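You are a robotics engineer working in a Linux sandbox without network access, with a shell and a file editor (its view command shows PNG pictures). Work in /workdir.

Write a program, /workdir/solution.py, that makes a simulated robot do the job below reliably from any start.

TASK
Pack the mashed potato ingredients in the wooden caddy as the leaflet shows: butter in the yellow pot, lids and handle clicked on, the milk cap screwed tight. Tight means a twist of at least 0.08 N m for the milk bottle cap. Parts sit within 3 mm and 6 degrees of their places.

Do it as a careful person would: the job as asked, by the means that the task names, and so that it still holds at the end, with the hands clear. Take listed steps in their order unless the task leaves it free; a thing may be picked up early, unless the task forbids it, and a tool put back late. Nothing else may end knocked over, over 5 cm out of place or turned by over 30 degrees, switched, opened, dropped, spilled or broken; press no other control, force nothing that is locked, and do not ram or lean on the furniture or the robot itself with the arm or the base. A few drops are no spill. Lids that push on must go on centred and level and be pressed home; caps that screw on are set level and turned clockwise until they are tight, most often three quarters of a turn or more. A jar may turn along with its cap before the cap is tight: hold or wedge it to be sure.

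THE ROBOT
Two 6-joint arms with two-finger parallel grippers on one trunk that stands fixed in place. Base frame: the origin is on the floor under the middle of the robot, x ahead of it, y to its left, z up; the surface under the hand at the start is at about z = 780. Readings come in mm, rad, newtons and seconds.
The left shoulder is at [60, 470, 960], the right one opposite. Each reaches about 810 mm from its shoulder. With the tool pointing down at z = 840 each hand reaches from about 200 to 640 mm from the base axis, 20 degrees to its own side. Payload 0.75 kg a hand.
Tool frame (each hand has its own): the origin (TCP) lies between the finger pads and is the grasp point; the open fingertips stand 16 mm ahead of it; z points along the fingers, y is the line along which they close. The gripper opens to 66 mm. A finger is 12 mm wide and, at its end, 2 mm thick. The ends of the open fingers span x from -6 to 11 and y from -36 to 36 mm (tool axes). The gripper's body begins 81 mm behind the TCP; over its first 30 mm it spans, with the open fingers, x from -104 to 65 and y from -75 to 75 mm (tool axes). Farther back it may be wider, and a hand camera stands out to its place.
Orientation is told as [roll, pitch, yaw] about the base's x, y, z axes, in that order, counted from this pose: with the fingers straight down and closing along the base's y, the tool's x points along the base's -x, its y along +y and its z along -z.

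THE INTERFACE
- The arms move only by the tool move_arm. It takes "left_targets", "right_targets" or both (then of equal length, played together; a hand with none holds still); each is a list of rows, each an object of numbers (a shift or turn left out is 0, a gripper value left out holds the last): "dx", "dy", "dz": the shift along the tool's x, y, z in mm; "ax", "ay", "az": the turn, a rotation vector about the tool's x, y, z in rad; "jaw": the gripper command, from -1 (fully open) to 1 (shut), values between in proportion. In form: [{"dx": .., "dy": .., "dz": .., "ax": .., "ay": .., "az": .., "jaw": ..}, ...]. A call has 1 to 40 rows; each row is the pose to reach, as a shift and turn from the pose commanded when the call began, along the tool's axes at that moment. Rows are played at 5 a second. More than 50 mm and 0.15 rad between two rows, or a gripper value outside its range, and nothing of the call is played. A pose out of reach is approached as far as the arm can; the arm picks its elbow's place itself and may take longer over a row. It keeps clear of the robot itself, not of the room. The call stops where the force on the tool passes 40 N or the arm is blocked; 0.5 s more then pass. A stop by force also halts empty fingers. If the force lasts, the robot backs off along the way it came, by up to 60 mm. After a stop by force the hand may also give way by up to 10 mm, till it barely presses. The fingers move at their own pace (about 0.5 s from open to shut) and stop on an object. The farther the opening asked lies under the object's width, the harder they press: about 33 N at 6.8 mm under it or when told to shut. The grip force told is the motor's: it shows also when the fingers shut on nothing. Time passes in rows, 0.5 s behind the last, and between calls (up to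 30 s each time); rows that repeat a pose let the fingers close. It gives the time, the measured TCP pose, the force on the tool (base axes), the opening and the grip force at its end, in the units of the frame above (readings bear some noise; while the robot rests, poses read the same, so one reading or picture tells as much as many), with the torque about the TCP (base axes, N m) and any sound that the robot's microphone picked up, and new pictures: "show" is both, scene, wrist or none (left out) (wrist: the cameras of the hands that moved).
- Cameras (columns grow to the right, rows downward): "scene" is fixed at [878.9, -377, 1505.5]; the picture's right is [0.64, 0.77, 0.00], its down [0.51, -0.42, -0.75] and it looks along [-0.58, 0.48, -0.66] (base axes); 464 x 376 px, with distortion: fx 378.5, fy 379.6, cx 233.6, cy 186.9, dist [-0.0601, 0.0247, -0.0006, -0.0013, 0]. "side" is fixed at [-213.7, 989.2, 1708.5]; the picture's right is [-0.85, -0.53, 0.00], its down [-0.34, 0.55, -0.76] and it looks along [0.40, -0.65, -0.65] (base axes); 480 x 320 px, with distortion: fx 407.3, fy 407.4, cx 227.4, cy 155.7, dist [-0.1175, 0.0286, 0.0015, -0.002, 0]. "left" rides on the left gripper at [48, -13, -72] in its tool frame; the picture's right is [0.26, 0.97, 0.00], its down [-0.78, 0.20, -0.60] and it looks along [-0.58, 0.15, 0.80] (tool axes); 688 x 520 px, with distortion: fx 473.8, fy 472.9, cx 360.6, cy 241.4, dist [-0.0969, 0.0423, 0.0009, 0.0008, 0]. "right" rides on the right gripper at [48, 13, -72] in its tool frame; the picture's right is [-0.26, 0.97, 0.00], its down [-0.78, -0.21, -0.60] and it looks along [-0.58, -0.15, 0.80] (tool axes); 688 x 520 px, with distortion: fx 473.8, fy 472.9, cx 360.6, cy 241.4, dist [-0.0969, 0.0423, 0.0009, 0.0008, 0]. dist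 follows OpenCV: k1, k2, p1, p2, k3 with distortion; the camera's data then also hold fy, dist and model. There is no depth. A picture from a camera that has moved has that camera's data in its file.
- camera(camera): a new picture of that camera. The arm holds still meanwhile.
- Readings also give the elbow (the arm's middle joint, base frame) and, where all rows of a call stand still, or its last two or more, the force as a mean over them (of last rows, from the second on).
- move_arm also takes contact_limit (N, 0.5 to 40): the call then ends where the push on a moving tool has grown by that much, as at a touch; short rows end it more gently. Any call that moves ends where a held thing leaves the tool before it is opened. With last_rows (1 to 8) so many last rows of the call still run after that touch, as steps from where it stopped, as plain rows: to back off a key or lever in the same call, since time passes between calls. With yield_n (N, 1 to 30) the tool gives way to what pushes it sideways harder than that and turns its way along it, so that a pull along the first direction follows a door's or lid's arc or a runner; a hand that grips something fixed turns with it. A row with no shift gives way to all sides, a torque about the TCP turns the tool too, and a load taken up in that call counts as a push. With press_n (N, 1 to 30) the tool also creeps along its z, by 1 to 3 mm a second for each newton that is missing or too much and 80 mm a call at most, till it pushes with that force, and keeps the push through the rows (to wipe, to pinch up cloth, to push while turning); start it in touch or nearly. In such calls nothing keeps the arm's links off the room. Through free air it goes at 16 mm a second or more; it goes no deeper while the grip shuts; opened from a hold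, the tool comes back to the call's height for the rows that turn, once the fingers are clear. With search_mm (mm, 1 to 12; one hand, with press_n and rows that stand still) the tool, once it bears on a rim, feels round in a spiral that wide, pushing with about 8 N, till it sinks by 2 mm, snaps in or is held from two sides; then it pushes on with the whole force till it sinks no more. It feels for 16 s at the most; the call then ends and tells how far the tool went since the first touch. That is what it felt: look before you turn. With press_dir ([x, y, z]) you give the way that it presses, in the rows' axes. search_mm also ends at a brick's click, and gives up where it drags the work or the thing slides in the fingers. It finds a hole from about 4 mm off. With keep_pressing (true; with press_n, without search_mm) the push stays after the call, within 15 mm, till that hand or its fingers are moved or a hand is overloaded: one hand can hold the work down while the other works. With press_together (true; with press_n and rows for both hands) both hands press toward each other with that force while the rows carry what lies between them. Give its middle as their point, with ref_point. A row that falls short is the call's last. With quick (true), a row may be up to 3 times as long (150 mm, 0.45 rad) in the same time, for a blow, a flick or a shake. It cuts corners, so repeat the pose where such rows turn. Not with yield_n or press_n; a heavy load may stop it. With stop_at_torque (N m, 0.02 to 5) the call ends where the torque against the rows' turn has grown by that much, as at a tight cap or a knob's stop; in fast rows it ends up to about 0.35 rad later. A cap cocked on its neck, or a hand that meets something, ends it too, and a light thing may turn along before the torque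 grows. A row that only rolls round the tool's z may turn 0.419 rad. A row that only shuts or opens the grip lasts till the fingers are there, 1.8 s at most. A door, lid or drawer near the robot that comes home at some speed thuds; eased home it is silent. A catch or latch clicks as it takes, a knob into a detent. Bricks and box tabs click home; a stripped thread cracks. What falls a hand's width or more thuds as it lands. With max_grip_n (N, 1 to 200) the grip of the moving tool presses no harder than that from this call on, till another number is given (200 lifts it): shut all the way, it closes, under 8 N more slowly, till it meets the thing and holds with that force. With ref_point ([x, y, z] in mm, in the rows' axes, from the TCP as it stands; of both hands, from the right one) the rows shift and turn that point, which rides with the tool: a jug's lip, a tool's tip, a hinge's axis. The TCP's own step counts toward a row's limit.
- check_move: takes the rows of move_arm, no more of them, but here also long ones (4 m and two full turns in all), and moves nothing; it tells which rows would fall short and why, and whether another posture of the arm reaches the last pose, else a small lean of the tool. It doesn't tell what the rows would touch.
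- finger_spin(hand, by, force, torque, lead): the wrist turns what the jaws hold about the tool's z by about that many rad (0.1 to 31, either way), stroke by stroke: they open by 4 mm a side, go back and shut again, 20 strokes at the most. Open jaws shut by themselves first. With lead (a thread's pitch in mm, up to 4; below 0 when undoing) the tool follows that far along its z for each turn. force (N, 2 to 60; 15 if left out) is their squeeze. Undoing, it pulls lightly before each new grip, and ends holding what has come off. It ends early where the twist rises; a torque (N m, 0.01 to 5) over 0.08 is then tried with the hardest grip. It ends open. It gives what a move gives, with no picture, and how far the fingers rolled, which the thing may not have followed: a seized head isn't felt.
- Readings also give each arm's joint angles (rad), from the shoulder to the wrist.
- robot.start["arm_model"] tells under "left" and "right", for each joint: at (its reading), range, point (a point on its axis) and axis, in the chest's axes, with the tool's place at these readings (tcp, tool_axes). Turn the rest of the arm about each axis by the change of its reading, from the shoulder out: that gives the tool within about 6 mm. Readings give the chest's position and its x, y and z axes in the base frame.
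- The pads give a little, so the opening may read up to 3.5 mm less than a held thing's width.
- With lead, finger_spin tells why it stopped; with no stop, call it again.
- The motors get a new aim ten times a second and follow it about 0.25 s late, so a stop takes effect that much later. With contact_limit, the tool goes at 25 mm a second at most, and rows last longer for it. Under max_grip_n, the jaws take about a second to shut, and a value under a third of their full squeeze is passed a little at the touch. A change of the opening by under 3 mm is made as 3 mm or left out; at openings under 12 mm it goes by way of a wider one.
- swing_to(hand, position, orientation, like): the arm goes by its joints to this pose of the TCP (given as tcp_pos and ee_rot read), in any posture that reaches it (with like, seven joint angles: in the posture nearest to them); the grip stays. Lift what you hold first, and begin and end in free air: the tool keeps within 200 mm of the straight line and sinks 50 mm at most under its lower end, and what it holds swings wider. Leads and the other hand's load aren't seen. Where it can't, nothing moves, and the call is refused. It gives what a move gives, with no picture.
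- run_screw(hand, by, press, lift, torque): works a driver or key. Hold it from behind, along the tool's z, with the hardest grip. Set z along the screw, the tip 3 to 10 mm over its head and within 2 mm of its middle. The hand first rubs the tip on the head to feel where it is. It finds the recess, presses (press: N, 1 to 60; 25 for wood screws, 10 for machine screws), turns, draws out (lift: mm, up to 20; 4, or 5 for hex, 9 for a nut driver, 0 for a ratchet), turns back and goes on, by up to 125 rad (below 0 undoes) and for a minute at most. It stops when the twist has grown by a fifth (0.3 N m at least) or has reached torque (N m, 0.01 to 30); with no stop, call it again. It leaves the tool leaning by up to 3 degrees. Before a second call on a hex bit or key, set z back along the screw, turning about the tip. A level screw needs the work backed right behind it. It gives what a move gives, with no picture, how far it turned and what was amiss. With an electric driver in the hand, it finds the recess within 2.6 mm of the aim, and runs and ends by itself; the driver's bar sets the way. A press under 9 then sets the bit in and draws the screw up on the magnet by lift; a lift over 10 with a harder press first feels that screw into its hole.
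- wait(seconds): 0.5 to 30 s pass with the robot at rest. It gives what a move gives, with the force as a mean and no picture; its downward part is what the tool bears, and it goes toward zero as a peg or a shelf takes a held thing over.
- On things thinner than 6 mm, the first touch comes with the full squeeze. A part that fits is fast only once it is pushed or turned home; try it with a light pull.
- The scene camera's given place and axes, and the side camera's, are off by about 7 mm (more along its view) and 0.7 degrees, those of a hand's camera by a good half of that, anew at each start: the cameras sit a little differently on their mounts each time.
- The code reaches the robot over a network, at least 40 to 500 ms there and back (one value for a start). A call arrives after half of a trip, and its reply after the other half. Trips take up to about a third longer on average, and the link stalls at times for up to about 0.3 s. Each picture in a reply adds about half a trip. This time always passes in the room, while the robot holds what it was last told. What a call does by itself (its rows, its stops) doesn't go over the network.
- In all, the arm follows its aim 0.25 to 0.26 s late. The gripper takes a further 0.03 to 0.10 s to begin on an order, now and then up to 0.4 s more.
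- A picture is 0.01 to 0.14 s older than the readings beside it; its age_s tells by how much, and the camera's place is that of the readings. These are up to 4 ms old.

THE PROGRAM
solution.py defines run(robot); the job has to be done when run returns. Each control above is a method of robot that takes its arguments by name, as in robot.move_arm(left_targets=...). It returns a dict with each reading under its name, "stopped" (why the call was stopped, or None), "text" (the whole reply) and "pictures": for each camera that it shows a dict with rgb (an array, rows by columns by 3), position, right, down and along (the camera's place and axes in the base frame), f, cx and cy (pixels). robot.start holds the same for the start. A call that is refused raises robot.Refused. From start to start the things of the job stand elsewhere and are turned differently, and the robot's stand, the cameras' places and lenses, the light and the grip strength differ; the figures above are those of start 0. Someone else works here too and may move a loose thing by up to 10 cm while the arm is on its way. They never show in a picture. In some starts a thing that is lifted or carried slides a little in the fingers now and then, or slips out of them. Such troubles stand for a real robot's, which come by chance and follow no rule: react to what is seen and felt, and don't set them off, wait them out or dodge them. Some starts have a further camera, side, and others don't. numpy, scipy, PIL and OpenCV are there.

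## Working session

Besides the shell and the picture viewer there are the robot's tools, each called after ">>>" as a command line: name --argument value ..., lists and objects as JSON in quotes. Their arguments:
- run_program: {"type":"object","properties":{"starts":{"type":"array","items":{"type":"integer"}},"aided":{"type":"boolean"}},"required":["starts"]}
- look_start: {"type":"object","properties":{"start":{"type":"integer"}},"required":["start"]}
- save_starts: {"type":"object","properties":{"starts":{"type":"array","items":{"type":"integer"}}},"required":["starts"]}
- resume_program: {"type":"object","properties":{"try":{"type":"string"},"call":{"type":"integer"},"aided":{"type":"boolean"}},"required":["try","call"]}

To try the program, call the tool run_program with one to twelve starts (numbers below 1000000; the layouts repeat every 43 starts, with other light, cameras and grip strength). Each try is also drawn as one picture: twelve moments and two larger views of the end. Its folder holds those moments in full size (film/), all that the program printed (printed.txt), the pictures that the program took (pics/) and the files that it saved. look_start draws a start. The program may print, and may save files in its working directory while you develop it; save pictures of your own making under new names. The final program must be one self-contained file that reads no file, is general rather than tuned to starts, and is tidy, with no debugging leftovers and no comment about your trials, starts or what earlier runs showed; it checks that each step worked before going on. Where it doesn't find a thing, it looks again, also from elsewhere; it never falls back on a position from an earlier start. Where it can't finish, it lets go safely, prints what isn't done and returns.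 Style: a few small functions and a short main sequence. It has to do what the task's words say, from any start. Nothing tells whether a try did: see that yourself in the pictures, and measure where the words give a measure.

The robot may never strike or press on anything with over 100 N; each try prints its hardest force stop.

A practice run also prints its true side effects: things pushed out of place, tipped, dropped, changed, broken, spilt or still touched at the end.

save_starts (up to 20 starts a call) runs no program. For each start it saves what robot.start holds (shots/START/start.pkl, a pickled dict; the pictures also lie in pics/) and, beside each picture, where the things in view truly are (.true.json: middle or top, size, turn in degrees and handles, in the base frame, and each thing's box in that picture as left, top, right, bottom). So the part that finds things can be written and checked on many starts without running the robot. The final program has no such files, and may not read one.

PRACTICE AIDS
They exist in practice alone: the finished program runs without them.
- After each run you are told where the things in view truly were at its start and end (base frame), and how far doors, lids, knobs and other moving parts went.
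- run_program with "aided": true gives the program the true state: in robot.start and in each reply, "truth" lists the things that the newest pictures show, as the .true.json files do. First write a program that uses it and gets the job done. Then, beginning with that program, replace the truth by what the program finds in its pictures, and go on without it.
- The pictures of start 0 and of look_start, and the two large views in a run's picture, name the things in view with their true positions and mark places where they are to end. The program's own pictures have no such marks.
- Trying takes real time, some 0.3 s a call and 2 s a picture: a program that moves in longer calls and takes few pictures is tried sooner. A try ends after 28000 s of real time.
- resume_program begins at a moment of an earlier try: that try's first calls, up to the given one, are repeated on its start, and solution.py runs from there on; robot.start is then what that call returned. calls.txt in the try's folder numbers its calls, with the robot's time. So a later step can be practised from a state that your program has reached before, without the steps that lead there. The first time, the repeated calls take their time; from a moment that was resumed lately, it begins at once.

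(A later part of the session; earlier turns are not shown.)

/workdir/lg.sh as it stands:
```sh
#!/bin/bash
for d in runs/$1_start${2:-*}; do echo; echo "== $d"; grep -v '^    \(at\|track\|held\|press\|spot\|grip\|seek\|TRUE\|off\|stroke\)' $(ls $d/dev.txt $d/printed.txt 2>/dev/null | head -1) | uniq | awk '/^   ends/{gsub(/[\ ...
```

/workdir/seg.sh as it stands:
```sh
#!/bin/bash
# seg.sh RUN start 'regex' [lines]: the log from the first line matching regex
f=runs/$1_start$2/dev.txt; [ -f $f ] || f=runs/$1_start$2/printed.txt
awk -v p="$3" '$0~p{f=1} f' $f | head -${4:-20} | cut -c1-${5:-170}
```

```bash
cd /workdir && cat tr.py; ls runs/041_start21; ./lg.sh 041 '*' 400 | grep -c .; for s in 46 56 1 4 15 21 22 27; do echo "== $s"; grep TRUE runs/041_start$s/dev.txt | grep -E "lid|cap|top" | tail -7 | awk '{printf "%s ", $0} END {print ""}' | sed 's/    TRUE//g; s/tilt/t/g'; grep stroke runs/041_start$s/dev.txt | tail -2 | tr '\n' ' '; echo; grep -c "ends" runs/041_start$s/dev.txt; done
```

```text
import json,glob,numpy as np,collections
def truth(s):
    d={}
    for f in sorted(glob.glob('/workdir/shots/%d/pics/*.true.json'%s)):
        for t in json.load(open(f))['things']:
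            d[(t['name'],tuple(t['centre']))]=t
    return list(d.values())
NOM={'cream cheese pot':(-67,205),'celery leaves pot':(-67,290),'garlic pot':(-67,375),'green pot lid':(23,205),'butter cube':(23,290),'butter pot':(23,375),'yellow pot lid':(113,205),'purple pot lid':(113,290),'blue pot lid':(113,375),'small milk bottle':(-57,-195),'milk bottle cap':(-72,-265),'salt shaker':(-12,-320),'pepper shaker':(-12,-382)}
def origin(s):
    return np.array([t for t in truth(s) if t['name']=='long divider'][0]['centre'])+[-142,280,-19]
if __name__=='__main__':
  for s in range(30):
    T=truth(s); o=origin(s); out=[]
    for t in T:
        c=np.array(t['centre'])-o
        if t['name'] in NOM and (np.hypot(*(c[:2]-NOM[t['name']]))>30 or t['tilt']>3): out.append('%s(%d,%d,%d%s)'%(t['name'].replace('small ','').replace(' pot lid','L').replace('milk bottle cap','cap').split()[0][:7],*c,' t%d'%t['tilt'] if t['tilt'] else ''))
    print(s,o[:2].astype(int),' '.join(out))
calls.txt
ck_blue_lid_417.pkl
ck_blue_pot_262.pkl
ck_butter_302.pkl
ck_green_lid_396.pkl
ck_green_pot_246.pkl
ck_handle_707.pkl
ck_left_short_divider_113.pkl
ck_long_divider_65.pkl
ck_milk_bottle_472.pkl
ck_milk_cap_498.pkl
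ck_pepper_610.pkl
ck_pepper_top_666.pkl
ck_purple_lid_449.pkl
ck_purple_pot_279.pkl
ck_right_short_divider_165.pkl
ck_salt_570.pkl
ck_salt_top_639.pkl
ck_yellow_lid_324.pkl
ck_yellow_pot_222.pkl
dev.txt
film
film.png
log.pkl
pics
printed.txt
solution.py
views.pkl
219
== 46
 purple lid [-35.7 73.6 54.0 67.0] t 0  milk cap [36.7 -73.7 86.0 101.0] t 0  yellow lid [38.0 0.3 54.0 67.0] t 0  green lid [-36.0 -1.4 54.0 67.0] t 0  blue lid [38.3 73.3 54.0 67.0] t 0  purple lid [-36.7 73.7 54.0 67.0] t 0  milk cap [36.7 -73.7 86.0 101.0] t 0 
    stroke 14 turns 1.56 twist 0.20 33.6      stroke 14 turns 1.78 twist 0.14 33.3  
26
== 56
 purple lid [-36.7 72.7 54.0 67.0] t 0  milk cap [37.7 -74.7 86.0 101.0] t 0  yellow lid [38.0 0.3 54.0 67.0] t 0  green lid [-36.0 -1.4 54.0 67.0] t 0  blue lid [37.3 74.4 54.0 67.0] t 0  purple lid [-36.7 72.7 54.0 67.0] t 0  milk cap [36.7 -74.7 86.0 101.0] t 0 
    stroke 21 turns 1.67 twist 0.22 33.8      stroke 21 turns 2.01 twist 0.17 33.3  
18
== 1
 purple lid [-35.7 72.6 54.0 67.0] t 0  milk cap [37.7 -73.7 86.0 101.0] t 0  yellow lid [37.0 -1.6 54.0 67.0] t 0  green lid [-36.0 -2.4 54.0 67.0] t 0  blue lid [38.3 72.3 54.0 67.0] t 0  purple lid [-35.7 72.6 54.0 67.0] t 0  milk cap [37.7 -72.7 86.0 101.0] t 0 
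    stroke 26 turns 1.66 twist 0.18 34.0      stroke 26 turns 2.07 twist 0.15 33.5  
18
== 4
 purple lid [-36.0 73.0 54.0 67.0] t 0  milk cap [39.0 -74.0 86.0 101.0] t 0  yellow lid [37.0 0.0 54.0 67.0] t 0  green lid [-37.0 -1.0 54.0 67.0] t 0  blue lid [38.0 74.0 54.0 67.0] t 0  purple lid [-36.0 73.0 54.0 67.0] t 0  milk cap [39.0 -74.0 86.0 101.0] t 0 
    stroke 26 turns 1.66 twist 0.16 33.9      stroke 26 turns 2.07 twist 0.23 33.5  
18
== 15
 purple lid [-35.7 74.6 54.0 67.0] t 0  milk cap [37.7 -73.7 86.0 101.0] t 0  yellow lid [37.0 0.4 54.0 67.0] t 0  green lid [-36.0 -0.4 54.0 67.0] t 0  blue lid [37.3 73.4 54.0 67.0] t 0  purple lid [-35.7 73.6 54.0 67.0] t 0  milk cap [37.7 -73.7 86.0 101.0] t 0 
    stroke 26 turns 2.48 twist 0.19 33.5      stroke 26 turns 2.90 twist 0.13 33.5  
18
== 21
 purple lid [-35.7 73.6 54.0 67.0] t 0  milk cap [36.7 -74.7 86.0 101.0] t 0  yellow lid [38.0 0.3 54.0 67.0] t 0  green lid [-36.0 -0.4 54.0 67.0] t 0  blue lid [39.3 73.3 54.0 67.0] t 0  purple lid [-35.7 73.6 54.0 67.0] t 0  milk cap [37.7 -74.7 86.0 101.0] t 0 
    stroke 23 turns 1.46 twist 0.18 33.8      stroke 23 turns 1.83 twist 0.19 33.8  
19
== 22
 purple lid [-35.8 71.6 54.0 67.0] t 0  milk cap [37.7 -75.7 86.0 101.0] t 0  yellow lid [38.0 -0.7 54.0 67.0] t 0  green lid [-37.0 -0.4 54.0 67.0] t 0  blue lid [38.3 73.3 54.0 67.0] t 0  purple lid [-35.8 71.6 54.0 67.0] t 0  milk cap [36.7 -75.7 86.0 101.0] t 0 
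    stroke 13 turns 1.66 twist 0.15 33.5      stroke 13 turns 1.86 twist 0.13 33.5  
19
== 27
 purple lid [-35.6 74.8 54.0 67.0] t 0  milk cap [36.6 -72.8 86.0 101.0] t 0  yellow lid [37.0 0.3 54.0 67.0] t 0  green lid [-37.0 -1.3 54.0 67.0] t 0  blue lid [36.4 75.3 54.0 67.0] t 0  purple lid [-36.6 74.8 54.0 67.0] t 0  milk cap [36.6 -72.8 86.0 101.0] t 0 
    stroke 13 turns 1.66 twist 0.20 33.9      stroke 13 turns 1.86 twist 0.26 33.6  
19
```

>>> run_program --starts '[95,2,5,7,8,10,11,12,17,19]' --aided true

```text
start 95: the program ran to its end; ended at 1918 s after 790 calls; force stops 0; side effects: none; picture: runs/042_start95/film.png
truly, at the start (base frame, mm): long divider middle [660.0, -230.0, 811.0], turned -90.0 degrees; short divider middle [615.0, -230.0, 811.0], turned -90.0 degrees; short divider middle [570.0, -230.0, 811.0], turned -90.0 degrees; garlic pot middle [453.0, 425.0, 820.0], turned -90.0 degrees; celery leaves pot middle [453.0, 340.0, 820.0], turned -90.0 degrees; cream cheese pot middle [453.0, 255.0, 820.0], turned -90.0 degrees; butter pot middle [521.0, 430.0, 820.0], turned -77.0 degrees; butter cube middle [543.0, 340.0, 804.0], turned -78.0 degrees; small milk bottle middle [463.0, -145.0, 837.0], turned -90.0 degrees; salt shaker middle [580.0, -399.0, 811.0], turned 92.0 degrees; pepper shaker middle [429.0, -414.0, 811.0], turned -175.0 degrees; purple pot lid middle [633.0, 340.0, 798.0], turned -90.0 degrees; green pot lid middle [543.0, 255.0, 798.0], turned -90.0 degrees; blue pot lid middle [606.0, 475.0, 797.0], turned 127.0 degrees; yellow pot lid middle [633.0, 255.0, 798.0], turned -90.0 degrees; milk bottle cap middle [448.0, -215.0, 799.0], turned -90.0 degrees
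truly, at the end (base frame, mm): long divider middle [514.0, 54.0, 817.0], turned -89.0 degrees; short divider middle [515.0, 17.0, 817.0], turned -179.0 degrees; short divider middle [513.0, 91.0, 817.0], turned 1.0 degrees; garlic pot middle [476.0, 126.0, 826.0], turned -132.0 degrees; celery leaves pot middle [477.0, 53.0, 826.0], turned -113.0 degrees; cream cheese pot middle [549.0, 128.0, 826.0], turned -100.0 degrees; butter pot middle [551.0, 55.0, 826.0], turned -159.0 degrees; butter cube middle [550.0, 57.0, 826.0], turned -133.0 degrees; small milk bottle middle [554.0, -20.0, 843.0], turned -145.0 degrees; salt shaker middle [479.0, -3.0, 829.0], turned 143.0 degrees; pepper shaker middle [480.0, -39.0, 829.0], turned -150.0 degrees; purple pot lid middle [476.0, 126.0, 853.0], turned -122.0 degrees; green pot lid middle [477.0, 53.0, 853.0], turned -108.0 degrees; blue pot lid middle [549.0, 128.0, 853.0], turned 20.0 degrees; yellow pot lid middle [551.0, 55.0, 853.0], turned -104.0 degrees; milk bottle cap middle [554.0, -20.0, 886.0], turned 21.0 degrees
The caddy is packed.
wall 3295 waited 2804 cpu 227 MB 304 calls 790

start 2: the program ran to its end; ended at 1855 s after 728 calls; force stops 0; side effects: none; picture: runs/042_start2/film.png
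truly, at the start (base frame, mm): long divider middle [510.0, -180.0, 811.0], turned -90.0 degrees; short divider middle [465.0, -180.0, 811.0], turned -90.0 degrees; short divider middle [420.0, -180.0, 811.0], turned -90.0 degrees; garlic pot middle [315.0, 499.0, 820.0], turned -2.0 degrees; celery leaves pot middle [303.0, 390.0, 820.0], turned -90.0 degrees; cream cheese pot middle [303.0, 305.0, 820.0], turned -90.0 degrees; butter pot middle [393.0, 475.0, 820.0], turned -90.0 degrees; butter cube middle [393.0, 390.0, 804.0], turned -78.0 degrees; small milk bottle middle [313.0, -95.0, 837.0], turned -90.0 degrees; salt shaker middle [358.0, -220.0, 823.0], turned -90.0 degrees; pepper shaker middle [278.0, -337.0, 811.0], turned -5.0 degrees; purple pot lid middle [483.0, 390.0, 798.0], turned -90.0 degrees; green pot lid middle [393.0, 305.0, 798.0], turned -90.0 degrees; blue pot lid middle [483.0, 475.0, 798.0], turned -90.0 degrees; yellow pot lid middle [483.0, 305.0, 798.0], turned -90.0 degrees; milk bottle cap middle [298.0, -165.0, 799.0], turned -90.0 degrees
truly, at the end (base frame, mm): long divider middle [363.0, 102.0, 817.0], turned -90.0 degrees; short divider middle [364.0, 65.0, 817.0], turned -180.0 degrees; short divider middle [363.0, 138.0, 817.0], turned 0.0 degrees; garlic pot middle [326.0, 175.0, 826.0], turned -52.0 degrees; celery leaves pot middle [326.0, 100.0, 826.0], turned -133.0 degrees; cream cheese pot middle [400.0, 176.0, 826.0], turned -124.0 degrees; butter pot middle [401.0, 100.0, 826.0], turned -140.0 degrees; butter cube middle [399.0, 104.0, 826.0], turned -153.0 degrees; small milk bottle middle [400.0, 27.0, 843.0], turned -178.0 degrees; salt shaker middle [328.0, 44.0, 829.0], turned -52.0 degrees; pepper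 shaker middle [328.0, 11.0, 829.0], turned 42.0 degrees; purple pot lid middle [326.0, 175.0, 853.0], turned -124.0 degrees; green pot lid middle [326.0, 100.0, 853.0], turned -128.0 degrees; blue pot lid middle [400.0, 176.0, 853.0], turned -171.0 degrees; yellow pot lid middle [401.0, 100.0, 854.0], turned -112.0 degrees; milk bottle cap middle [400.0, 27.0, 885.0], turned -8.0 degrees
The caddy is packed.
wall 2934 waited 2630 cpu 133 MB 300 calls 728

start 5: the program ran to its end; ended at 2117 s after 748 calls; force stops 0; side effects: none; picture: runs/042_start5/film.png
truly, at the start (base frame, mm): long divider middle [560.0, -330.0, 811.0], turned -90.0 degrees; short divider middle [515.0, -330.0, 811.0], turned -90.0 degrees; short divider middle [470.0, -330.0, 811.0], turned -90.0 degrees; garlic pot middle [340.0, 390.0, 814.0], turned 25.0 degrees; celery leaves pot middle [353.0, 240.0, 820.0], turned -90.0 degrees; cream cheese pot middle [353.0, 155.0, 820.0], turned -90.0 degrees; butter pot middle [447.0, 332.0, 820.0], turned 90.0 degrees; butter cube middle [443.0, 240.0, 804.0], turned -78.0 degrees; small milk bottle middle [363.0, -245.0, 837.0], turned -90.0 degrees; salt shaker middle [449.0, -499.0, 811.0], turned 17.0 degrees; pepper shaker middle [464.0, -222.0, 823.0], turned -86.0 degrees; purple pot lid middle [533.0, 240.0, 798.0], turned -90.0 degrees; green pot lid middle [443.0, 155.0, 798.0], turned -90.0 degrees; blue pot lid middle [533.0, 325.0, 798.0], turned -90.0 degrees; yellow pot lid middle [533.0, 155.0, 798.0], turned -90.0 degrees; milk bottle cap middle [348.0, -315.0, 799.0], turned -90.0 degrees
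truly, at the end (base frame, mm): long divider middle [415.0, -46.0, 817.0], turned -89.0 degrees; short divider middle [416.0, -83.0, 817.0], turned -179.0 degrees; short divider middle [414.0, -9.0, 817.0], turned -179.0 degrees; garlic pot middle [377.0, 27.0, 826.0], turned -77.0 degrees; celery leaves pot middle [379.0, -48.0, 826.0], turned -122.0 degrees; cream cheese pot middle [451.0, 28.0, 826.0], turned -97.0 degrees; butter pot middle [453.0, -46.0, 826.0], turned -1.0 degrees; butter cube middle [453.0, -46.0, 826.0], turned -149.0 degrees; small milk bottle middle [454.0, -120.0, 843.0], turned 111.0 degrees; salt shaker middle [379.0, -105.0, 829.0], turned 119.0 degrees; pepper shaker middle [381.0, -138.0, 829.0], turned -36.0 degrees; purple pot lid middle [377.0, 27.0, 853.0], turned -116.0 degrees; green pot lid middle [379.0, -48.0, 853.0], turned -91.0 degrees; blue pot lid middle [451.0, 28.0, 853.0], turned -114.0 degrees; yellow pot lid middle [453.0, -46.0, 853.0], turned -133.0 degrees; milk bottle cap middle [454.0, -120.0, 885.0], turned -67.0 degrees
The caddy is packed.
wall 3516 waited 3137 cpu 161 MB 303 calls 748

start 7: the program ran to its end; ended at 1929 s after 788 calls; force stops 0; side effects: none; picture: runs/042_start7/film.png
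truly, at the start (base frame, mm): long divider middle [460.0, -280.0, 811.0], turned -90.0 degrees; short divider middle [415.0, -280.0, 811.0], turned -90.0 degrees; short divider middle [370.0, -280.0, 811.0], turned -90.0 degrees; garlic pot middle [215.0, 406.0, 820.0], turned -81.0 degrees; celery leaves pot middle [253.0, 290.0, 820.0], turned -90.0 degrees; cream cheese pot middle [253.0, 205.0, 820.0], turned -90.0 degrees; butter pot middle [332.0, 419.0, 820.0], turned 21.0 degrees; butter cube middle [343.0, 290.0, 804.0], turned -78.0 degrees; small milk bottle middle [263.0, -195.0, 837.0], turned -90.0 degrees; salt shaker middle [308.0, -320.0, 823.0], turned -90.0 degrees; pepper shaker middle [314.0, -459.0, 811.0], turned 36.0 degrees; purple pot lid middle [433.0, 290.0, 798.0], turned -90.0 degrees; green pot lid middle [343.0, 205.0, 798.0], turned -90.0 degrees; blue pot lid middle [410.0, 379.0, 798.0], turned -3.0 degrees; yellow pot lid middle [433.0, 205.0, 798.0], turned -90.0 degrees; milk bottle cap middle [257.0, -446.0, 787.0], turned -36.0 degrees
truly, at the end (base frame, mm): long divider middle [311.0, 3.0, 817.0], turned -89.0 degrees; short divider middle [313.0, -35.0, 817.0], turned -179.0 degrees; short divider middle [311.0, 39.0, 817.0], turned -179.0 degrees; garlic pot middle [274.0, 75.0, 826.0], turned -103.0 degrees; celery leaves pot middle [275.0, 2.0, 826.0], turned -89.0 degrees; cream cheese pot middle [348.0, 78.0, 826.0], turned -83.0 degrees; butter pot middle [349.0, 3.0, 826.0], turned -18.0 degrees; butter cube middle [350.0, 6.0, 826.0], turned -167.0 degrees; small milk bottle middle [350.0, -71.0, 843.0], turned 176.0 degrees; salt shaker middle [276.0, -54.0, 829.0], turned -22.0 degrees; pepper shaker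 middle [276.0, -89.0, 829.0], turned 119.0 degrees; purple pot lid middle [274.0, 75.0, 853.0], turned -131.0 degrees; green pot lid middle [275.0, 2.0, 853.0], turned -88.0 degrees; blue pot lid middle [348.0, 78.0, 853.0], turned -48.0 degrees; yellow pot lid middle [349.0, 3.0, 853.0], turned -114.0 degrees; milk bottle cap middle [350.0, -71.0, 885.0], turned 49.0 degrees
The caddy is packed.
wall 3349 waited 3049 cpu 128 MB 299 calls 788

start 8: the program ran to its end; ended at 1905 s after 761 calls; force stops 0; side effects: none; picture: runs/042_start8/film.png
truly, at the start (base frame, mm): long divider middle [610.0, -230.0, 811.0], turned -90.0 degrees; short divider middle [565.0, -230.0, 811.0], turned -90.0 degrees; short divider middle [520.0, -230.0, 811.0], turned -90.0 degrees; garlic pot middle [374.0, 408.0, 820.0], turned -100.0 degrees; celery leaves pot middle [403.0, 340.0, 820.0], turned -90.0 degrees; cream cheese pot middle [403.0, 255.0, 820.0], turned -90.0 degrees; butter pot middle [495.0, 444.0, 820.0], turned -7.0 degrees; butter cube middle [493.0, 340.0, 804.0], turned -78.0 degrees; small milk bottle middle [413.0, -145.0, 837.0], turned -90.0 degrees; salt shaker middle [559.0, -115.0, 823.0], turned -175.0 degrees; pepper shaker middle [492.0, -419.0, 811.0], turned -144.0 degrees; purple pot lid middle [583.0, 340.0, 798.0], turned -90.0 degrees; green pot lid middle [493.0, 255.0, 798.0], turned -90.0 degrees; blue pot lid middle [583.0, 425.0, 798.0], turned -90.0 degrees; yellow pot lid middle [583.0, 255.0, 798.0], turned -90.0 degrees; milk bottle cap middle [417.0, -422.0, 787.0], turned 137.0 degrees
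truly, at the end (base frame, mm): long divider middle [467.0, 51.0, 817.0], turned -90.0 degrees; short divider middle [468.0, 15.0, 817.0], turned 180.0 degrees; short divider middle [467.0, 88.0, 817.0], turned 0.0 degrees; garlic pot middle [431.0, 125.0, 826.0], turned -134.0 degrees; celery leaves pot middle [431.0, 51.0, 826.0], turned -112.0 degrees; cream cheese pot middle [506.0, 125.0, 826.0], turned -117.0 degrees; butter pot middle [506.0, 50.0, 826.0], turned -51.0 degrees; butter cube middle [505.0, 52.0, 826.0], turned -135.0 degrees; small milk bottle middle [506.0, -24.0, 843.0], turned -165.0 degrees; salt shaker middle [432.0, -5.0, 829.0], turned -141.0 degrees; pepper shaker middle [431.0, -39.0, 829.0], turned -73.0 degrees; purple pot lid middle [431.0, 125.0, 853.0], turned -110.0 degrees; green pot lid middle [431.0, 51.0, 853.0], turned -103.0 degrees; blue pot lid middle [506.0, 125.0, 853.0], turned -163.0 degrees; yellow pot lid middle [506.0, 50.0, 853.0], turned -114.0 degrees; milk bottle cap middle [506.0, -24.0, 885.0], turned -135.0 degrees
The caddy is packed.
wall 3226 waited 2822 cpu 169 MB 309 calls 761

start 10: the program ran to its end; ended at 2786 s after 988 calls; force stops 0; side effects: none; picture: runs/042_start10/film.png
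truly, at the start (base frame, mm): long divider middle [510.0, -280.0, 811.0], turned -90.0 degrees; short divider middle [465.0, -280.0, 811.0], turned -90.0 degrees; short divider middle [420.0, -280.0, 811.0], turned -90.0 degrees; garlic pot middle [308.0, 395.0, 820.0], turned 153.0 degrees; celery leaves pot middle [303.0, 290.0, 820.0], turned -90.0 degrees; cream cheese pot middle [303.0, 205.0, 820.0], turned -90.0 degrees; butter pot middle [403.0, 373.0, 820.0], turned 67.0 degrees; butter cube middle [393.0, 290.0, 804.0], turned -78.0 degrees; small milk bottle middle [313.0, -195.0, 837.0], turned -90.0 degrees; salt shaker middle [349.0, -466.0, 811.0], turned 82.0 degrees; pepper shaker middle [415.0, -466.0, 794.0], turned 0.0 degrees; purple pot lid middle [483.0, 290.0, 798.0], turned -90.0 degrees; green pot lid middle [393.0, 205.0, 798.0], turned -90.0 degrees; blue pot lid middle [483.0, 375.0, 798.0], turned -90.0 degrees; yellow pot lid middle [483.0, 205.0, 798.0], turned -90.0 degrees; milk bottle cap middle [298.0, -265.0, 799.0], turned -90.0 degrees
truly, at the end (base frame, mm): long divider middle [363.0, 2.0, 817.0], turned -89.0 degrees; short divider middle [364.0, -35.0, 817.0], turned -179.0 degrees; short divider middle [362.0, 38.0, 817.0], turned -179.0 degrees; garlic pot middle [325.0, 75.0, 826.0], turned 127.0 degrees; celery leaves pot middle [326.0, 0.0, 826.0], turned -87.0 degrees; cream cheese pot middle [399.0, 75.0, 826.0], turned -101.0 degrees; butter pot middle [401.0, 1.0, 826.0], turned 44.0 degrees; butter cube middle [400.0, 6.0, 826.0], turned -155.0 degrees; small milk bottle middle [400.0, -73.0, 843.0], turned 41.0 degrees; salt shaker middle [349.0, -466.0, 811.0], turned 82.0 degrees; pepper shaker middle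 [415.0, -466.0, 794.0], turned 0.0 degrees; purple pot lid middle [325.0, 75.0, 853.0], turned -128.0 degrees; green pot lid middle [326.0, 0.0, 853.0], turned -95.0 degrees; blue pot lid middle [399.0, 75.0, 853.0], turned -135.0 degrees; yellow pot lid middle [401.0, 1.0, 853.0], turned -107.0 degrees; milk bottle cap middle [400.0, -73.0, 885.0], turned -152.0 degrees
Given up: the salt does not come to sit in its place. Not packed: salt, pepper, salt top, pepper top, handle
wall 3948 waited 3246 cpu 472 MB 319 calls 988

start 11: the program ran to its end; ended at 2270 s after 810 calls; force stops 0; side effects: none; picture: runs/042_start11/film.png
truly, at the start (base frame, mm): long divider middle [510.0, -280.0, 811.0], turned -90.0 degrees; short divider middle [465.0, -280.0, 811.0], turned -90.0 degrees; short divider middle [420.0, -280.0, 811.0], turned -90.0 degrees; garlic pot middle [303.0, 375.0, 820.0], turned -90.0 degrees; celery leaves pot middle [303.0, 290.0, 820.0], turned -90.0 degrees; cream cheese pot middle [303.0, 205.0, 820.0], turned -90.0 degrees; butter pot middle [393.0, 375.0, 820.0], turned -90.0 degrees; butter cube middle [393.0, 290.0, 804.0], turned -78.0 degrees; small milk bottle middle [313.0, -195.0, 837.0], turned -90.0 degrees; salt shaker middle [416.0, -167.0, 823.0], turned 128.0 degrees; pepper shaker middle [430.0, -469.0, 794.0], turned -179.0 degrees; purple pot lid middle [483.0, 290.0, 798.0], turned -90.0 degrees; green pot lid middle [393.0, 205.0, 798.0], turned -90.0 degrees; blue pot lid middle [483.0, 375.0, 798.0], turned -90.0 degrees; yellow pot lid middle [483.0, 205.0, 798.0], turned -90.0 degrees; milk bottle cap middle [298.0, -265.0, 799.0], turned -90.0 degrees
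truly, at the end (base frame, mm): long divider middle [360.0, 4.0, 817.0], turned -89.0 degrees; short divider middle [361.0, -32.0, 817.0], turned -179.0 degrees; short divider middle [360.0, 42.0, 817.0], turned -179.0 degrees; garlic pot middle [322.0, 79.0, 826.0], turned -111.0 degrees; celery leaves pot middle [322.0, 4.0, 826.0], turned -103.0 degrees; cream cheese pot middle [399.0, 78.0, 826.0], turned -85.0 degrees; butter pot middle [410.0, 173.0, 820.0], turned 109.0 degrees; butter cube middle [412.0, 174.0, 804.0], turned 116.0 degrees; small milk bottle middle [313.0, -195.0, 837.0], turned -90.0 degrees; salt shaker middle [416.0, -167.0, 823.0], turned 128.0 degrees; pepper shaker middle [430.0, -469.0, 794.0], turned -179.0 degrees; purple pot lid middle [483.0, 290.0, 798.0], turned -90.0 degrees; green pot lid middle [403.0, 269.0, 798.0], turned -88.0 degrees; blue pot lid middle [483.0, 375.0, 798.0], turned -90.0 degrees; yellow pot lid middle [483.0, 205.0, 798.0], turned -90.0 degrees; milk bottle cap middle [298.0, -265.0, 799.0], turned -90.0 degrees
Given up: the butter does not come to sit in its place. Not packed: butter, yellow lid, green lid, blue lid, purple lid, milk bottle, milk cap, salt, pepper, salt top, pepper top, handle
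wall 3259 waited 2744 cpu 282 MB 305 calls 810

start 12: the program ran to its end; ended at 1860 s after 711 calls; force stops 0; side effects: none; picture: runs/042_start12/film.png
truly, at the start (base frame, mm): long divider middle [510.0, -230.0, 811.0], turned -90.0 degrees; short divider middle [465.0, -230.0, 811.0], turned -90.0 degrees; short divider middle [420.0, -230.0, 811.0], turned -90.0 degrees; garlic pot middle [286.0, 422.0, 820.0], turned -9.0 degrees; celery leaves pot middle [303.0, 340.0, 820.0], turned -90.0 degrees; cream cheese pot middle [303.0, 255.0, 820.0], turned -90.0 degrees; butter pot middle [385.0, 415.0, 820.0], turned -55.0 degrees; butter cube middle [393.0, 340.0, 804.0], turned -78.0 degrees; small milk bottle middle [313.0, -145.0, 837.0], turned -90.0 degrees; salt shaker middle [358.0, -270.0, 823.0], turned -90.0 degrees; pepper shaker middle [322.0, -410.0, 811.0], turned 14.0 degrees; purple pot lid middle [483.0, 340.0, 798.0], turned -90.0 degrees; green pot lid middle [393.0, 255.0, 798.0], turned -90.0 degrees; blue pot lid middle [483.0, 466.0, 798.0], turned 101.0 degrees; yellow pot lid middle [483.0, 255.0, 798.0], turned -90.0 degrees; milk bottle cap middle [298.0, -215.0, 799.0], turned -90.0 degrees
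truly, at the end (base frame, mm): long divider middle [365.0, 51.0, 817.0], turned -89.0 degrees; short divider middle [366.0, 14.0, 817.0], turned -179.0 degrees; short divider middle [364.0, 88.0, 817.0], turned 1.0 degrees; garlic pot middle [327.0, 124.0, 826.0], turned -47.0 degrees; celery leaves pot middle [328.0, 49.0, 826.0], turned -113.0 degrees; cream cheese pot middle [402.0, 125.0, 826.0], turned -113.0 degrees; butter pot middle [402.0, 51.0, 826.0], turned -107.0 degrees; butter cube middle [401.0, 51.0, 826.0], turned -179.0 degrees; small milk bottle middle [403.0, -23.0, 843.0], turned 11.0 degrees; salt shaker middle [330.0, -6.0, 829.0], turned -33.0 degrees; pepper shaker middle [331.0, -41.0, 829.0], turned 86.0 degrees; purple pot lid middle [327.0, 124.0, 853.0], turned -130.0 degrees; green pot lid middle [328.0, 49.0, 853.0], turned -115.0 degrees; blue pot lid middle [402.0, 125.0, 853.0], turned 25.0 degrees; yellow pot lid middle [402.0, 51.0, 853.0], turned -141.0 degrees; milk bottle cap middle [403.0, -23.0, 885.0], turned -157.0 degrees
The caddy is packed.
wall 3179 waited 2797 cpu 172 MB 307 calls 711

start 17: the program ran to its end; ended at 3350 s after 1224 calls; force stops 0; side effects: none; picture: runs/042_start17/film.png
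truly, at the start (base frame, mm): long divider middle [610.0, -280.0, 811.0], turned -90.0 degrees; short divider middle [565.0, -280.0, 811.0], turned -90.0 degrees; short divider middle [520.0, -280.0, 811.0], turned -90.0 degrees; garlic pot middle [383.0, 402.0, 820.0], turned 155.0 degrees; celery leaves pot middle [403.0, 290.0, 820.0], turned -90.0 degrees; cream cheese pot middle [403.0, 205.0, 820.0], turned -90.0 degrees; butter pot middle [485.0, 389.0, 820.0], turned -128.0 degrees; butter cube middle [493.0, 290.0, 804.0], turned -78.0 degrees; small milk bottle middle [413.0, -195.0, 837.0], turned -90.0 degrees; salt shaker middle [480.0, -174.0, 823.0], turned -88.0 degrees; pepper shaker middle [458.0, -382.0, 823.0], turned -90.0 degrees; purple pot lid middle [583.0, 290.0, 798.0], turned -90.0 degrees; green pot lid middle [493.0, 205.0, 798.0], turned -90.0 degrees; blue pot lid middle [586.0, 391.0, 798.0], turned -30.0 degrees; yellow pot lid middle [583.0, 205.0, 798.0], turned -90.0 degrees; milk bottle cap middle [398.0, -265.0, 799.0], turned -90.0 degrees
truly, at the end (base frame, mm): long divider middle [420.0, 49.0, 817.0], turned -75.0 degrees; short divider middle [430.0, 12.0, 817.0], turned -165.0 degrees; short divider middle [411.0, 84.0, 817.0], turned -164.0 degrees; garlic pot middle [362.0, 115.0, 826.0], turned 138.0 degrees; celery leaves pot middle [385.0, 38.0, 826.0], turned -81.0 degrees; cream cheese pot middle [430.0, 135.0, 826.0], turned -72.0 degrees; butter pot middle [454.0, 59.0, 826.0], turned -102.0 degrees; butter cube middle [452.0, 59.0, 826.0], turned -29.0 degrees; small milk bottle middle [472.0, -8.0, 843.0], turned -132.0 degrees; salt shaker middle [400.0, -17.0, 829.0], turned -42.0 degrees; pepper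 shaker middle [409.0, -50.0, 829.0], turned -19.0 degrees; purple pot lid middle [362.0, 115.0, 853.0], turned -118.0 degrees; green pot lid middle [385.0, 38.0, 853.0], turned -83.0 degrees; blue pot lid middle [430.0, 135.0, 853.0], turned -11.0 degrees; yellow pot lid middle [454.0, 59.0, 853.0], turned -71.0 degrees; milk bottle cap middle [472.0, -8.0, 885.0], turned 25.0 degrees
Given up: the yellow lid does not come to sit in its place. Not packed: yellow lid
wall 4671 waited 4102 cpu 318 MB 307 calls 1224

start 19: the program ran to its end; ended at 1497 s after 498 calls; force stops 0; side effects: none; picture: runs/042_start19/film.png
truly, at the start (base frame, mm): long divider middle [560.0, -330.0, 811.0], turned -90.0 degrees; short divider middle [515.0, -330.0, 811.0], turned -90.0 degrees; short divider middle [470.0, -330.0, 811.0], turned -90.0 degrees; garlic pot middle [332.0, 340.0, 820.0], turned 142.0 degrees; celery leaves pot middle [353.0, 240.0, 820.0], turned -90.0 degrees; cream cheese pot middle [353.0, 155.0, 820.0], turned -90.0 degrees; butter pot middle [429.0, 334.0, 820.0], turned 25.0 degrees; butter cube middle [443.0, 240.0, 804.0], turned -78.0 degrees; small milk bottle middle [363.0, -245.0, 837.0], turned -90.0 degrees; salt shaker middle [408.0, -370.0, 823.0], turned -90.0 degrees; pepper shaker middle [492.0, -492.0, 811.0], turned 165.0 degrees; purple pot lid middle [533.0, 240.0, 798.0], turned -90.0 degrees; green pot lid middle [443.0, 155.0, 798.0], turned -90.0 degrees; blue pot lid middle [533.0, 325.0, 798.0], turned -90.0 degrees; yellow pot lid middle [533.0, 155.0, 798.0], turned -90.0 degrees; milk bottle cap middle [348.0, -315.0, 799.0], turned -90.0 degrees
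truly, at the end (base frame, mm): long divider middle [412.0, -26.0, 817.0], turned -82.0 degrees; short divider middle [417.0, -64.0, 817.0], turned -173.0 degrees; short divider middle [408.0, 10.0, 817.0], turned -172.0 degrees; garlic pot middle [367.0, 41.0, 826.0], turned 130.0 degrees; celery leaves pot middle [366.0, -32.0, 826.0], turned -141.0 degrees; cream cheese pot middle [438.0, 50.0, 826.0], turned -85.0 degrees; butter pot middle [457.0, -10.0, 826.0], turned -95.0 degrees; butter cube middle [460.0, -8.0, 826.0], turned 178.0 degrees; small milk bottle middle [363.0, -245.0, 837.0], turned -90.0 degrees; salt shaker middle [408.0, -370.0, 823.0], turned -90.0 degrees; pepper shaker middle [492.0, -492.0, 811.0], turned 165.0 degrees; purple pot lid middle [533.0, 240.0, 798.0], turned -90.0 degrees; green pot lid middle [443.0, 155.0, 798.0], turned -90.0 degrees; blue pot lid middle [533.0, 325.0, 798.0], turned -90.0 degrees; yellow pot lid middle [533.0, 155.0, 798.0], turned -90.0 degrees; milk bottle cap middle [348.0, -315.0, 799.0], turned -90.0 degrees
Given up: the butter does not come to sit in its place. Not packed: yellow lid, green lid, blue lid, purple lid, milk bottle, milk cap, salt, pepper, salt top, pepper top, handle
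wall 2543 waited 2111 cpu 194 MB 308 calls 498
```

```bash
cd /workdir
./lg.sh 042 19 80; ./lg.sh 042 11 80
```

```text
== runs/042_start19

long divider right 0.23 tilt 0 t228 call 63 (-2|2,42|2,44) (1|0,15|2,23) (-1|0,18|-0,16) (-0|-0,0|-1,-0)
left short divider right 0.26 tilt 5 t372 call 109 (-3|-2,53|-2,52) (-0|-3,36|-2,37) (0|1,33|1,33) (0|0,21|2,31) (0|-0,15|0,12) (-1|0,-0|1,-1)
right short divider right 0.23 tilt 5 t556 call 166 (-1|-3,54|-2,54) (-2|-0,31|0,31) (2|-0,20|-0,31) (-0|-0,17|1,14) (0|0,1|0,1)
yellow pot left 0.54 tilt 25 t727 call 220
green pot left 0.19 tilt 15 t789 call 243
blue pot left 0.06 tilt 10 t836 call 262
purple pot left 0.00 tilt 0 t887 call 283
butter left 0.54 tilt 25 t928 call 300
  ! the butter is not where it was, or out of reach
  ! the fingers missed the butter
  ! the butter is not where it was, or out of reach
  ! the fingers missed the butter
  ! the butter is not where it was, or out of reach
Given up: the butter does not come to sit in its place. Not packed: yellow lid, green lid, blue lid, purple lid, milk bottle, milk cap, salt, pepper, salt top, pepper top, handle
wall 2543 waited 2111 cpu 194 MB 308 calls 498

== runs/042_start11

long divider right 0.23 tilt 5 t233 call 64 (1|1,41|2,43) (0|-0,18|-1,30) (-1|0,18|-1,13) (0|1,-1|1,-1)
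left short divider right 0.35 tilt 10 t365 call 108 (-2|4,61|6,60) (-0|-0,28|-1,29) (0|0,19|1,30) (-0|-1,16|0,15) (-1|-0,0|2,-2)
right short divider right 0.24 tilt 5 t539 call 164 (-2|1,56|3,56) (-2|-0,31|-1,33) (1|-0,19|-2,27) (0|-0,19|0,17) (-1|-0,0|0,0)
yellow pot left 0.02 tilt 5 t706 call 216
green pot left 0.00 tilt 0 t765 call 241
blue pot left 0.02 tilt 5 t810 call 261
purple pot left 0.00 tilt 0 t850 call 278
butter left 0.05 tilt 5 t891 call 297
  ! the butter is not seen in its place
  ! the butter is not to be seen
Given up: the butter does not come to sit in its place. Not packed: butter, yellow lid, green lid, blue lid, purple lid, milk bottle, milk cap, salt, pepper, salt top, pepper top, handle
wall 3259 waited 2744 cpu 282 MB 305 calls 810
```

```bash
cd /workdir && ./lg.sh 042 10 100 | tail -45; ./lg.sh 042 17 120
```

```text
== runs/042_start10

long divider right 0.23 tilt 5 t228 call 64 (1|0,39|1,39) (0|0,19|-0,28) (0|0,17|-1,15) (-0|-0,0|0,-0)
left short divider right 0.33 tilt 10 t355 call 105 (2|-3,58|-1,55) (-1|-0,26|-2,29) (1|-0,20|1,29) (0|-1,17|-0,16) (0|-5,3|-1,0)
right short divider right 0.24 tilt 5 t505 call 152 (0|-2,53|-1,52) (-1|-0,29|1,30) (1|-1,19|-1,29) (-0|-0,17|1,17) (0|-3,1|-0,-0)
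yellow pot left 0.07 tilt 10 t660 call 204
green pot left 0.01 tilt 0 t721 call 233
blue pot left 0.02 tilt 0 t757 call 249
purple pot left 0.00 tilt 0 t800 call 270
butter left 0.10 tilt 10 t841 call 290
yellow lid left 0.23 tilt 10 t883 call 309
green lid left 0.17 tilt 0 t932 call 333
blue lid left 0.16 tilt 5 t985 call 363
purple lid left 0.17 tilt 0 t1033 call 388
milk bottle right 0.00 tilt 0 t1075 call 409
milk cap right 0.00 tilt 0 t1126 call 429
salt right 0.01 tilt 0 t1313 call 504
  ! the salt is not where it was, or out of reach
salt right 0.01 tilt 0 t1347 call 518
  ! the salt is not where it was, or out of reach
salt right 0.01 tilt 0 t1430 call 549
  ! the salt is not where it was, or out of reach
  ! the salt is not to be seen
Given up: the salt does not come to sit in its place. Not packed: salt, pepper, salt top, pepper top, handle
wall 3948 waited 3246 cpu 472 MB 319 calls 988

== runs/042_start17

long divider right 0.65 tilt 20 t235 call 64 (-1|0,40|1,40) (1|-1,18|-2,28) (-1|-0,17|-1,13) (-1|0,0|0,-1)
left short divider right 1.19 tilt 30 t357 call 103 (-0|-3,51|-0,49) (-0|2,28|2,29) (1|-3,18|0,30) (0|-0,13|3,16) (-2|-2,0|1,1)
right short divider right 0.30 tilt 10 t502 call 152 (2|-2,54|-1,54) (-1|2,29|3,30) (1|0,21|-0,31) (1|1,16|1,28) (0|-1,16|-1,14) (-0|-2,1|0,0)
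yellow pot left 0.43 tilt 20 t672 call 208
green pot left 0.08 tilt 10 t733 call 232
blue pot left 0.06 tilt 10 t772 call 248
purple pot left 0.00 tilt 0 t825 call 271
butter left 0.51 tilt 25 t863 call 286
yellow lid left 0.48 tilt 25 t911 call 305
green lid left 0.24 tilt 10 t981 call 338
blue lid left 0.25 tilt 10 t1026 call 360
purple lid left 0.18 tilt 0 t1082 call 384
milk bottle right 0.14 tilt 15 t1129 call 406
milk cap right 0.18 tilt 10 t1195 call 431
salt right 0.03 tilt 5 t1371 call 502
pepper right 0.01 tilt 0 t1440 call 528
salt top right 0.12 tilt 0 t1501 call 551
pepper top right 0.10 tilt 0 t1561 call 577
handle left 1.96 tilt 53 t1691 call 633 (-6|-7,41|-5,43) (1|-1,17|-3,34) (0|-1,9|-1,9) (-0|-2,2|-2,2)
  ! the yellow lid is not seen in its place
  ! the yellow lid is not to be seen
Given up: the yellow lid does not come to sit in its place. Not packed: yellow lid
wall 4671 waited 4102 cpu 318 MB 307 calls 1224
```

```bash
cd /workdir && ./seg.sh 042 19 '^butter left' 70 | cut -c1-200
```

```text
butter left True cost 0.54 tilt 25 t928 call 300
    spot butter q0.93 n52 [-0.0 -0.0 -0.7 -0.0 0.1 2.3]
    grip [1.0 -0.0 1.2 0.1 0.1 -0.0] F [0.4 -0.6 -0.2] gap 24.2 
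    track caddy q0.86 n183 [-1.1 1.0 0.6 0.0 0.1 0.1]
    held butter q0.85 n54 [1.2 -1.7 -0.6 -0.5 -0.4 -0.2]
    spot yellow pot q0.76 n98 [-0.1 0.1 -0.0 0.1 -0.1 0.0]
    at 46 [-0.3 0.2 44.8 0.0 0.1 0.0] F [-0.8 0.7 -0.7] gap 24.2 
    at 15 [-0.6 -0.0 14.1 0.0 -0.1 -0.0] F [-3.4 1.9 -0.4] gap 24.2 
    track caddy q0.79 n176 [0.4 -0.1 0.2 0.0 -0.1 -0.2]
    spot butter q0.64 n23 [-18.7 4.2 -0.1 0.0 0.0 -9.4]
    track caddy q0.83 n429 [-0.3 -0.4 -0.1 0.1 0.0 0.2]
    spot butter q0.60 n48 [-11.9 -7.4 -0.0 -0.1 0.1 1.6]
    off butter [-12.1 -6.9 0.4]
    TRUE butter [30.4 9.9 22.0 47.0] tilt 0
    track caddy q0.81 n267 [0.0 -0.1 0.2 0.0 0.1 -0.0]
    spot butter q0.64 n29 [4.7 15.7 -0.2 -0.0 -0.0 -0.1]
Trying again: the butter is not where it was, or out of reach
    track caddy q0.82 n732 [0.1 -0.1 -0.7 -0.1 0.0 -0.2]
    track caddy q0.83 n448 [-0.2 -0.0 0.7 0.1 -0.1 0.1]
    spot butter q0.62 n45 [0.2 1.0 -0.0 -0.0 0.1 5.8]
    off butter [-12.0 -5.8 0.4]
    TRUE butter [30.4 9.9 22.0 47.0] tilt 0
    track caddy q0.86 n264 [0.2 0.1 -0.1 0.0 0.1 0.1]
    spot butter q0.70 n65 [-1.2 -16.7 0.1 -0.1 -0.0 -37.7]
    grip [-1.9 0.3 -3.9 -0.5 -0.2 0.2] F [-1.1 0.6 2.1] gap 10.9 
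Trying again: the fingers missed the butter
    track caddy q0.81 n742 [0.1 -0.1 -0.7 -0.1 0.0 -0.2]
    track caddy q0.81 n454 [-0.3 0.1 0.7 0.2 -0.1 0.1]
    spot butter q0.64 n39 [0.2 -2.4 0.2 0.0 0.1 -2.6]
    off butter [-13.1 -25.0 0.7]
    TRUE butter [37.0 0.7 22.0 47.0] tilt 0
    track caddy q0.86 n282 [-0.0 0.0 -0.0 -0.1 0.0 -0.0]
    spot butter q0.84 n35 [11.8 12.3 -0.0 -0.1 0.0 -11.8]
    grip [-1.9 0.9 -4.1 -0.3 -0.4 0.2] F [2.5 2.5 4.9] gap 26.5 
    track caddy q0.84 n202 [0.2 -0.1 0.0 -0.1 0.0 0.1]
    spot butter q0.41 n45 [-3.2 5.6 -0.1 -0.1 -0.1 16.2]
    track caddy q0.84 n424 [0.1 0.1 0.2 0.1 -0.2 0.1]
    spot butter q0.33 n33 [-1.1 2.7 -0.1 -0.0 -0.1 6.3]
    track caddy q0.78 n416 [-0.2 -0.5 -0.5 -0.1 0.0 -0.1]
    spot butter q0.54 n30 [-0.9 -0.2 -0.0 0.0 -0.0 7.8]
    off butter [-1.9 -11.7 0.7]
    TRUE butter [39.9 -3.4 22.0 47.0] tilt 0
    track caddy q0.75 n393 [0.0 0.8 -0.1 0.1 -0.0 -0.0]
    spot butter q0.78 n28 [-17.5 -12.4 -0.1 0.0 -0.0 7.1]
    grip [-2.0 0.5 -1.4 -0.1 -0.0 -0.6] F [-4.1 -3.4 0.3] gap 5.1 
Trying again: the fingers missed the butter
    track caddy q0.41 n704 [-0.8 0.6 -0.2 -0.2 0.7 4.1]
    track caddy q0.78 n716 [15.0 2.3 -0.2 -0.1 0.2 4.5]
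    track caddy q0.81 n448 [-1.0 0.4 1.2 0.1 0.0 0.1]
    spot butter q0.59 n30 [-3.7 -1.2 0.2 -0.1 -0.0 -1.1]
    off butter [-21.1 -26.7 0.8]
    TRUE butter [29.7 4.9 22.0 47.0] tilt 0
Trying again: the butter is not where it was, or out of reach
    track caddy q0.80 n735 [0.9 -0.0 -1.0 -0.1 -0.1 -0.1]
    track caddy q0.83 n447 [-1.0 0.2 1.1 0.2 0.2 0.2]
    spot butter q0.64 n36 [-4.8 -0.8 -0.0 -0.0 -0.0 0.7]
    off butter [-25.9 -27.6 0.8]
    TRUE butter [29.7 4.9 22.0 47.0] tilt 0
    track caddy q0.84 n254 [0.7 -0.6 -0.6 -0.1 -0.1 -0.2]
    spot butter q0.70 n25 [3.6 10.2 -0.2 0.0 -0.0 0.2]
    grip [-2.2 8.8 -17.9 -1.9 -1.2 -0.2] F [-0.8 8.2 34.8] gap 17.6 
Trying again: the fingers missed the butter
    track caddy q0.73 n740 [0.7 -0.3 -0.5 -0.2 -0.1 0.1]
    track caddy q0.75 n443 [-1.3 0.8 0.8 0.4 -0.3 0.4]
    spot butter q0.70 n26 [0.7 -4.4 0.2 0.0 0.0 0.1]
    off butter [-21.6 -21.9 0.6]
    TRUE butter [32.7 4.6 19.0 58.0] tilt 46
    track caddy q0.71 n408 [0.4 -1.1 0.3 -0.2 -0.1 -0.5]
    spot butter q0.77 n48 [-4.6 10.5 0.1 0.0 -0.0 -0.3]
    grip [-9.2 8.1 0.4 -0.8 -0.4 -1.0] F [-1.0 -0.2 1.1] gap 0.0 
```

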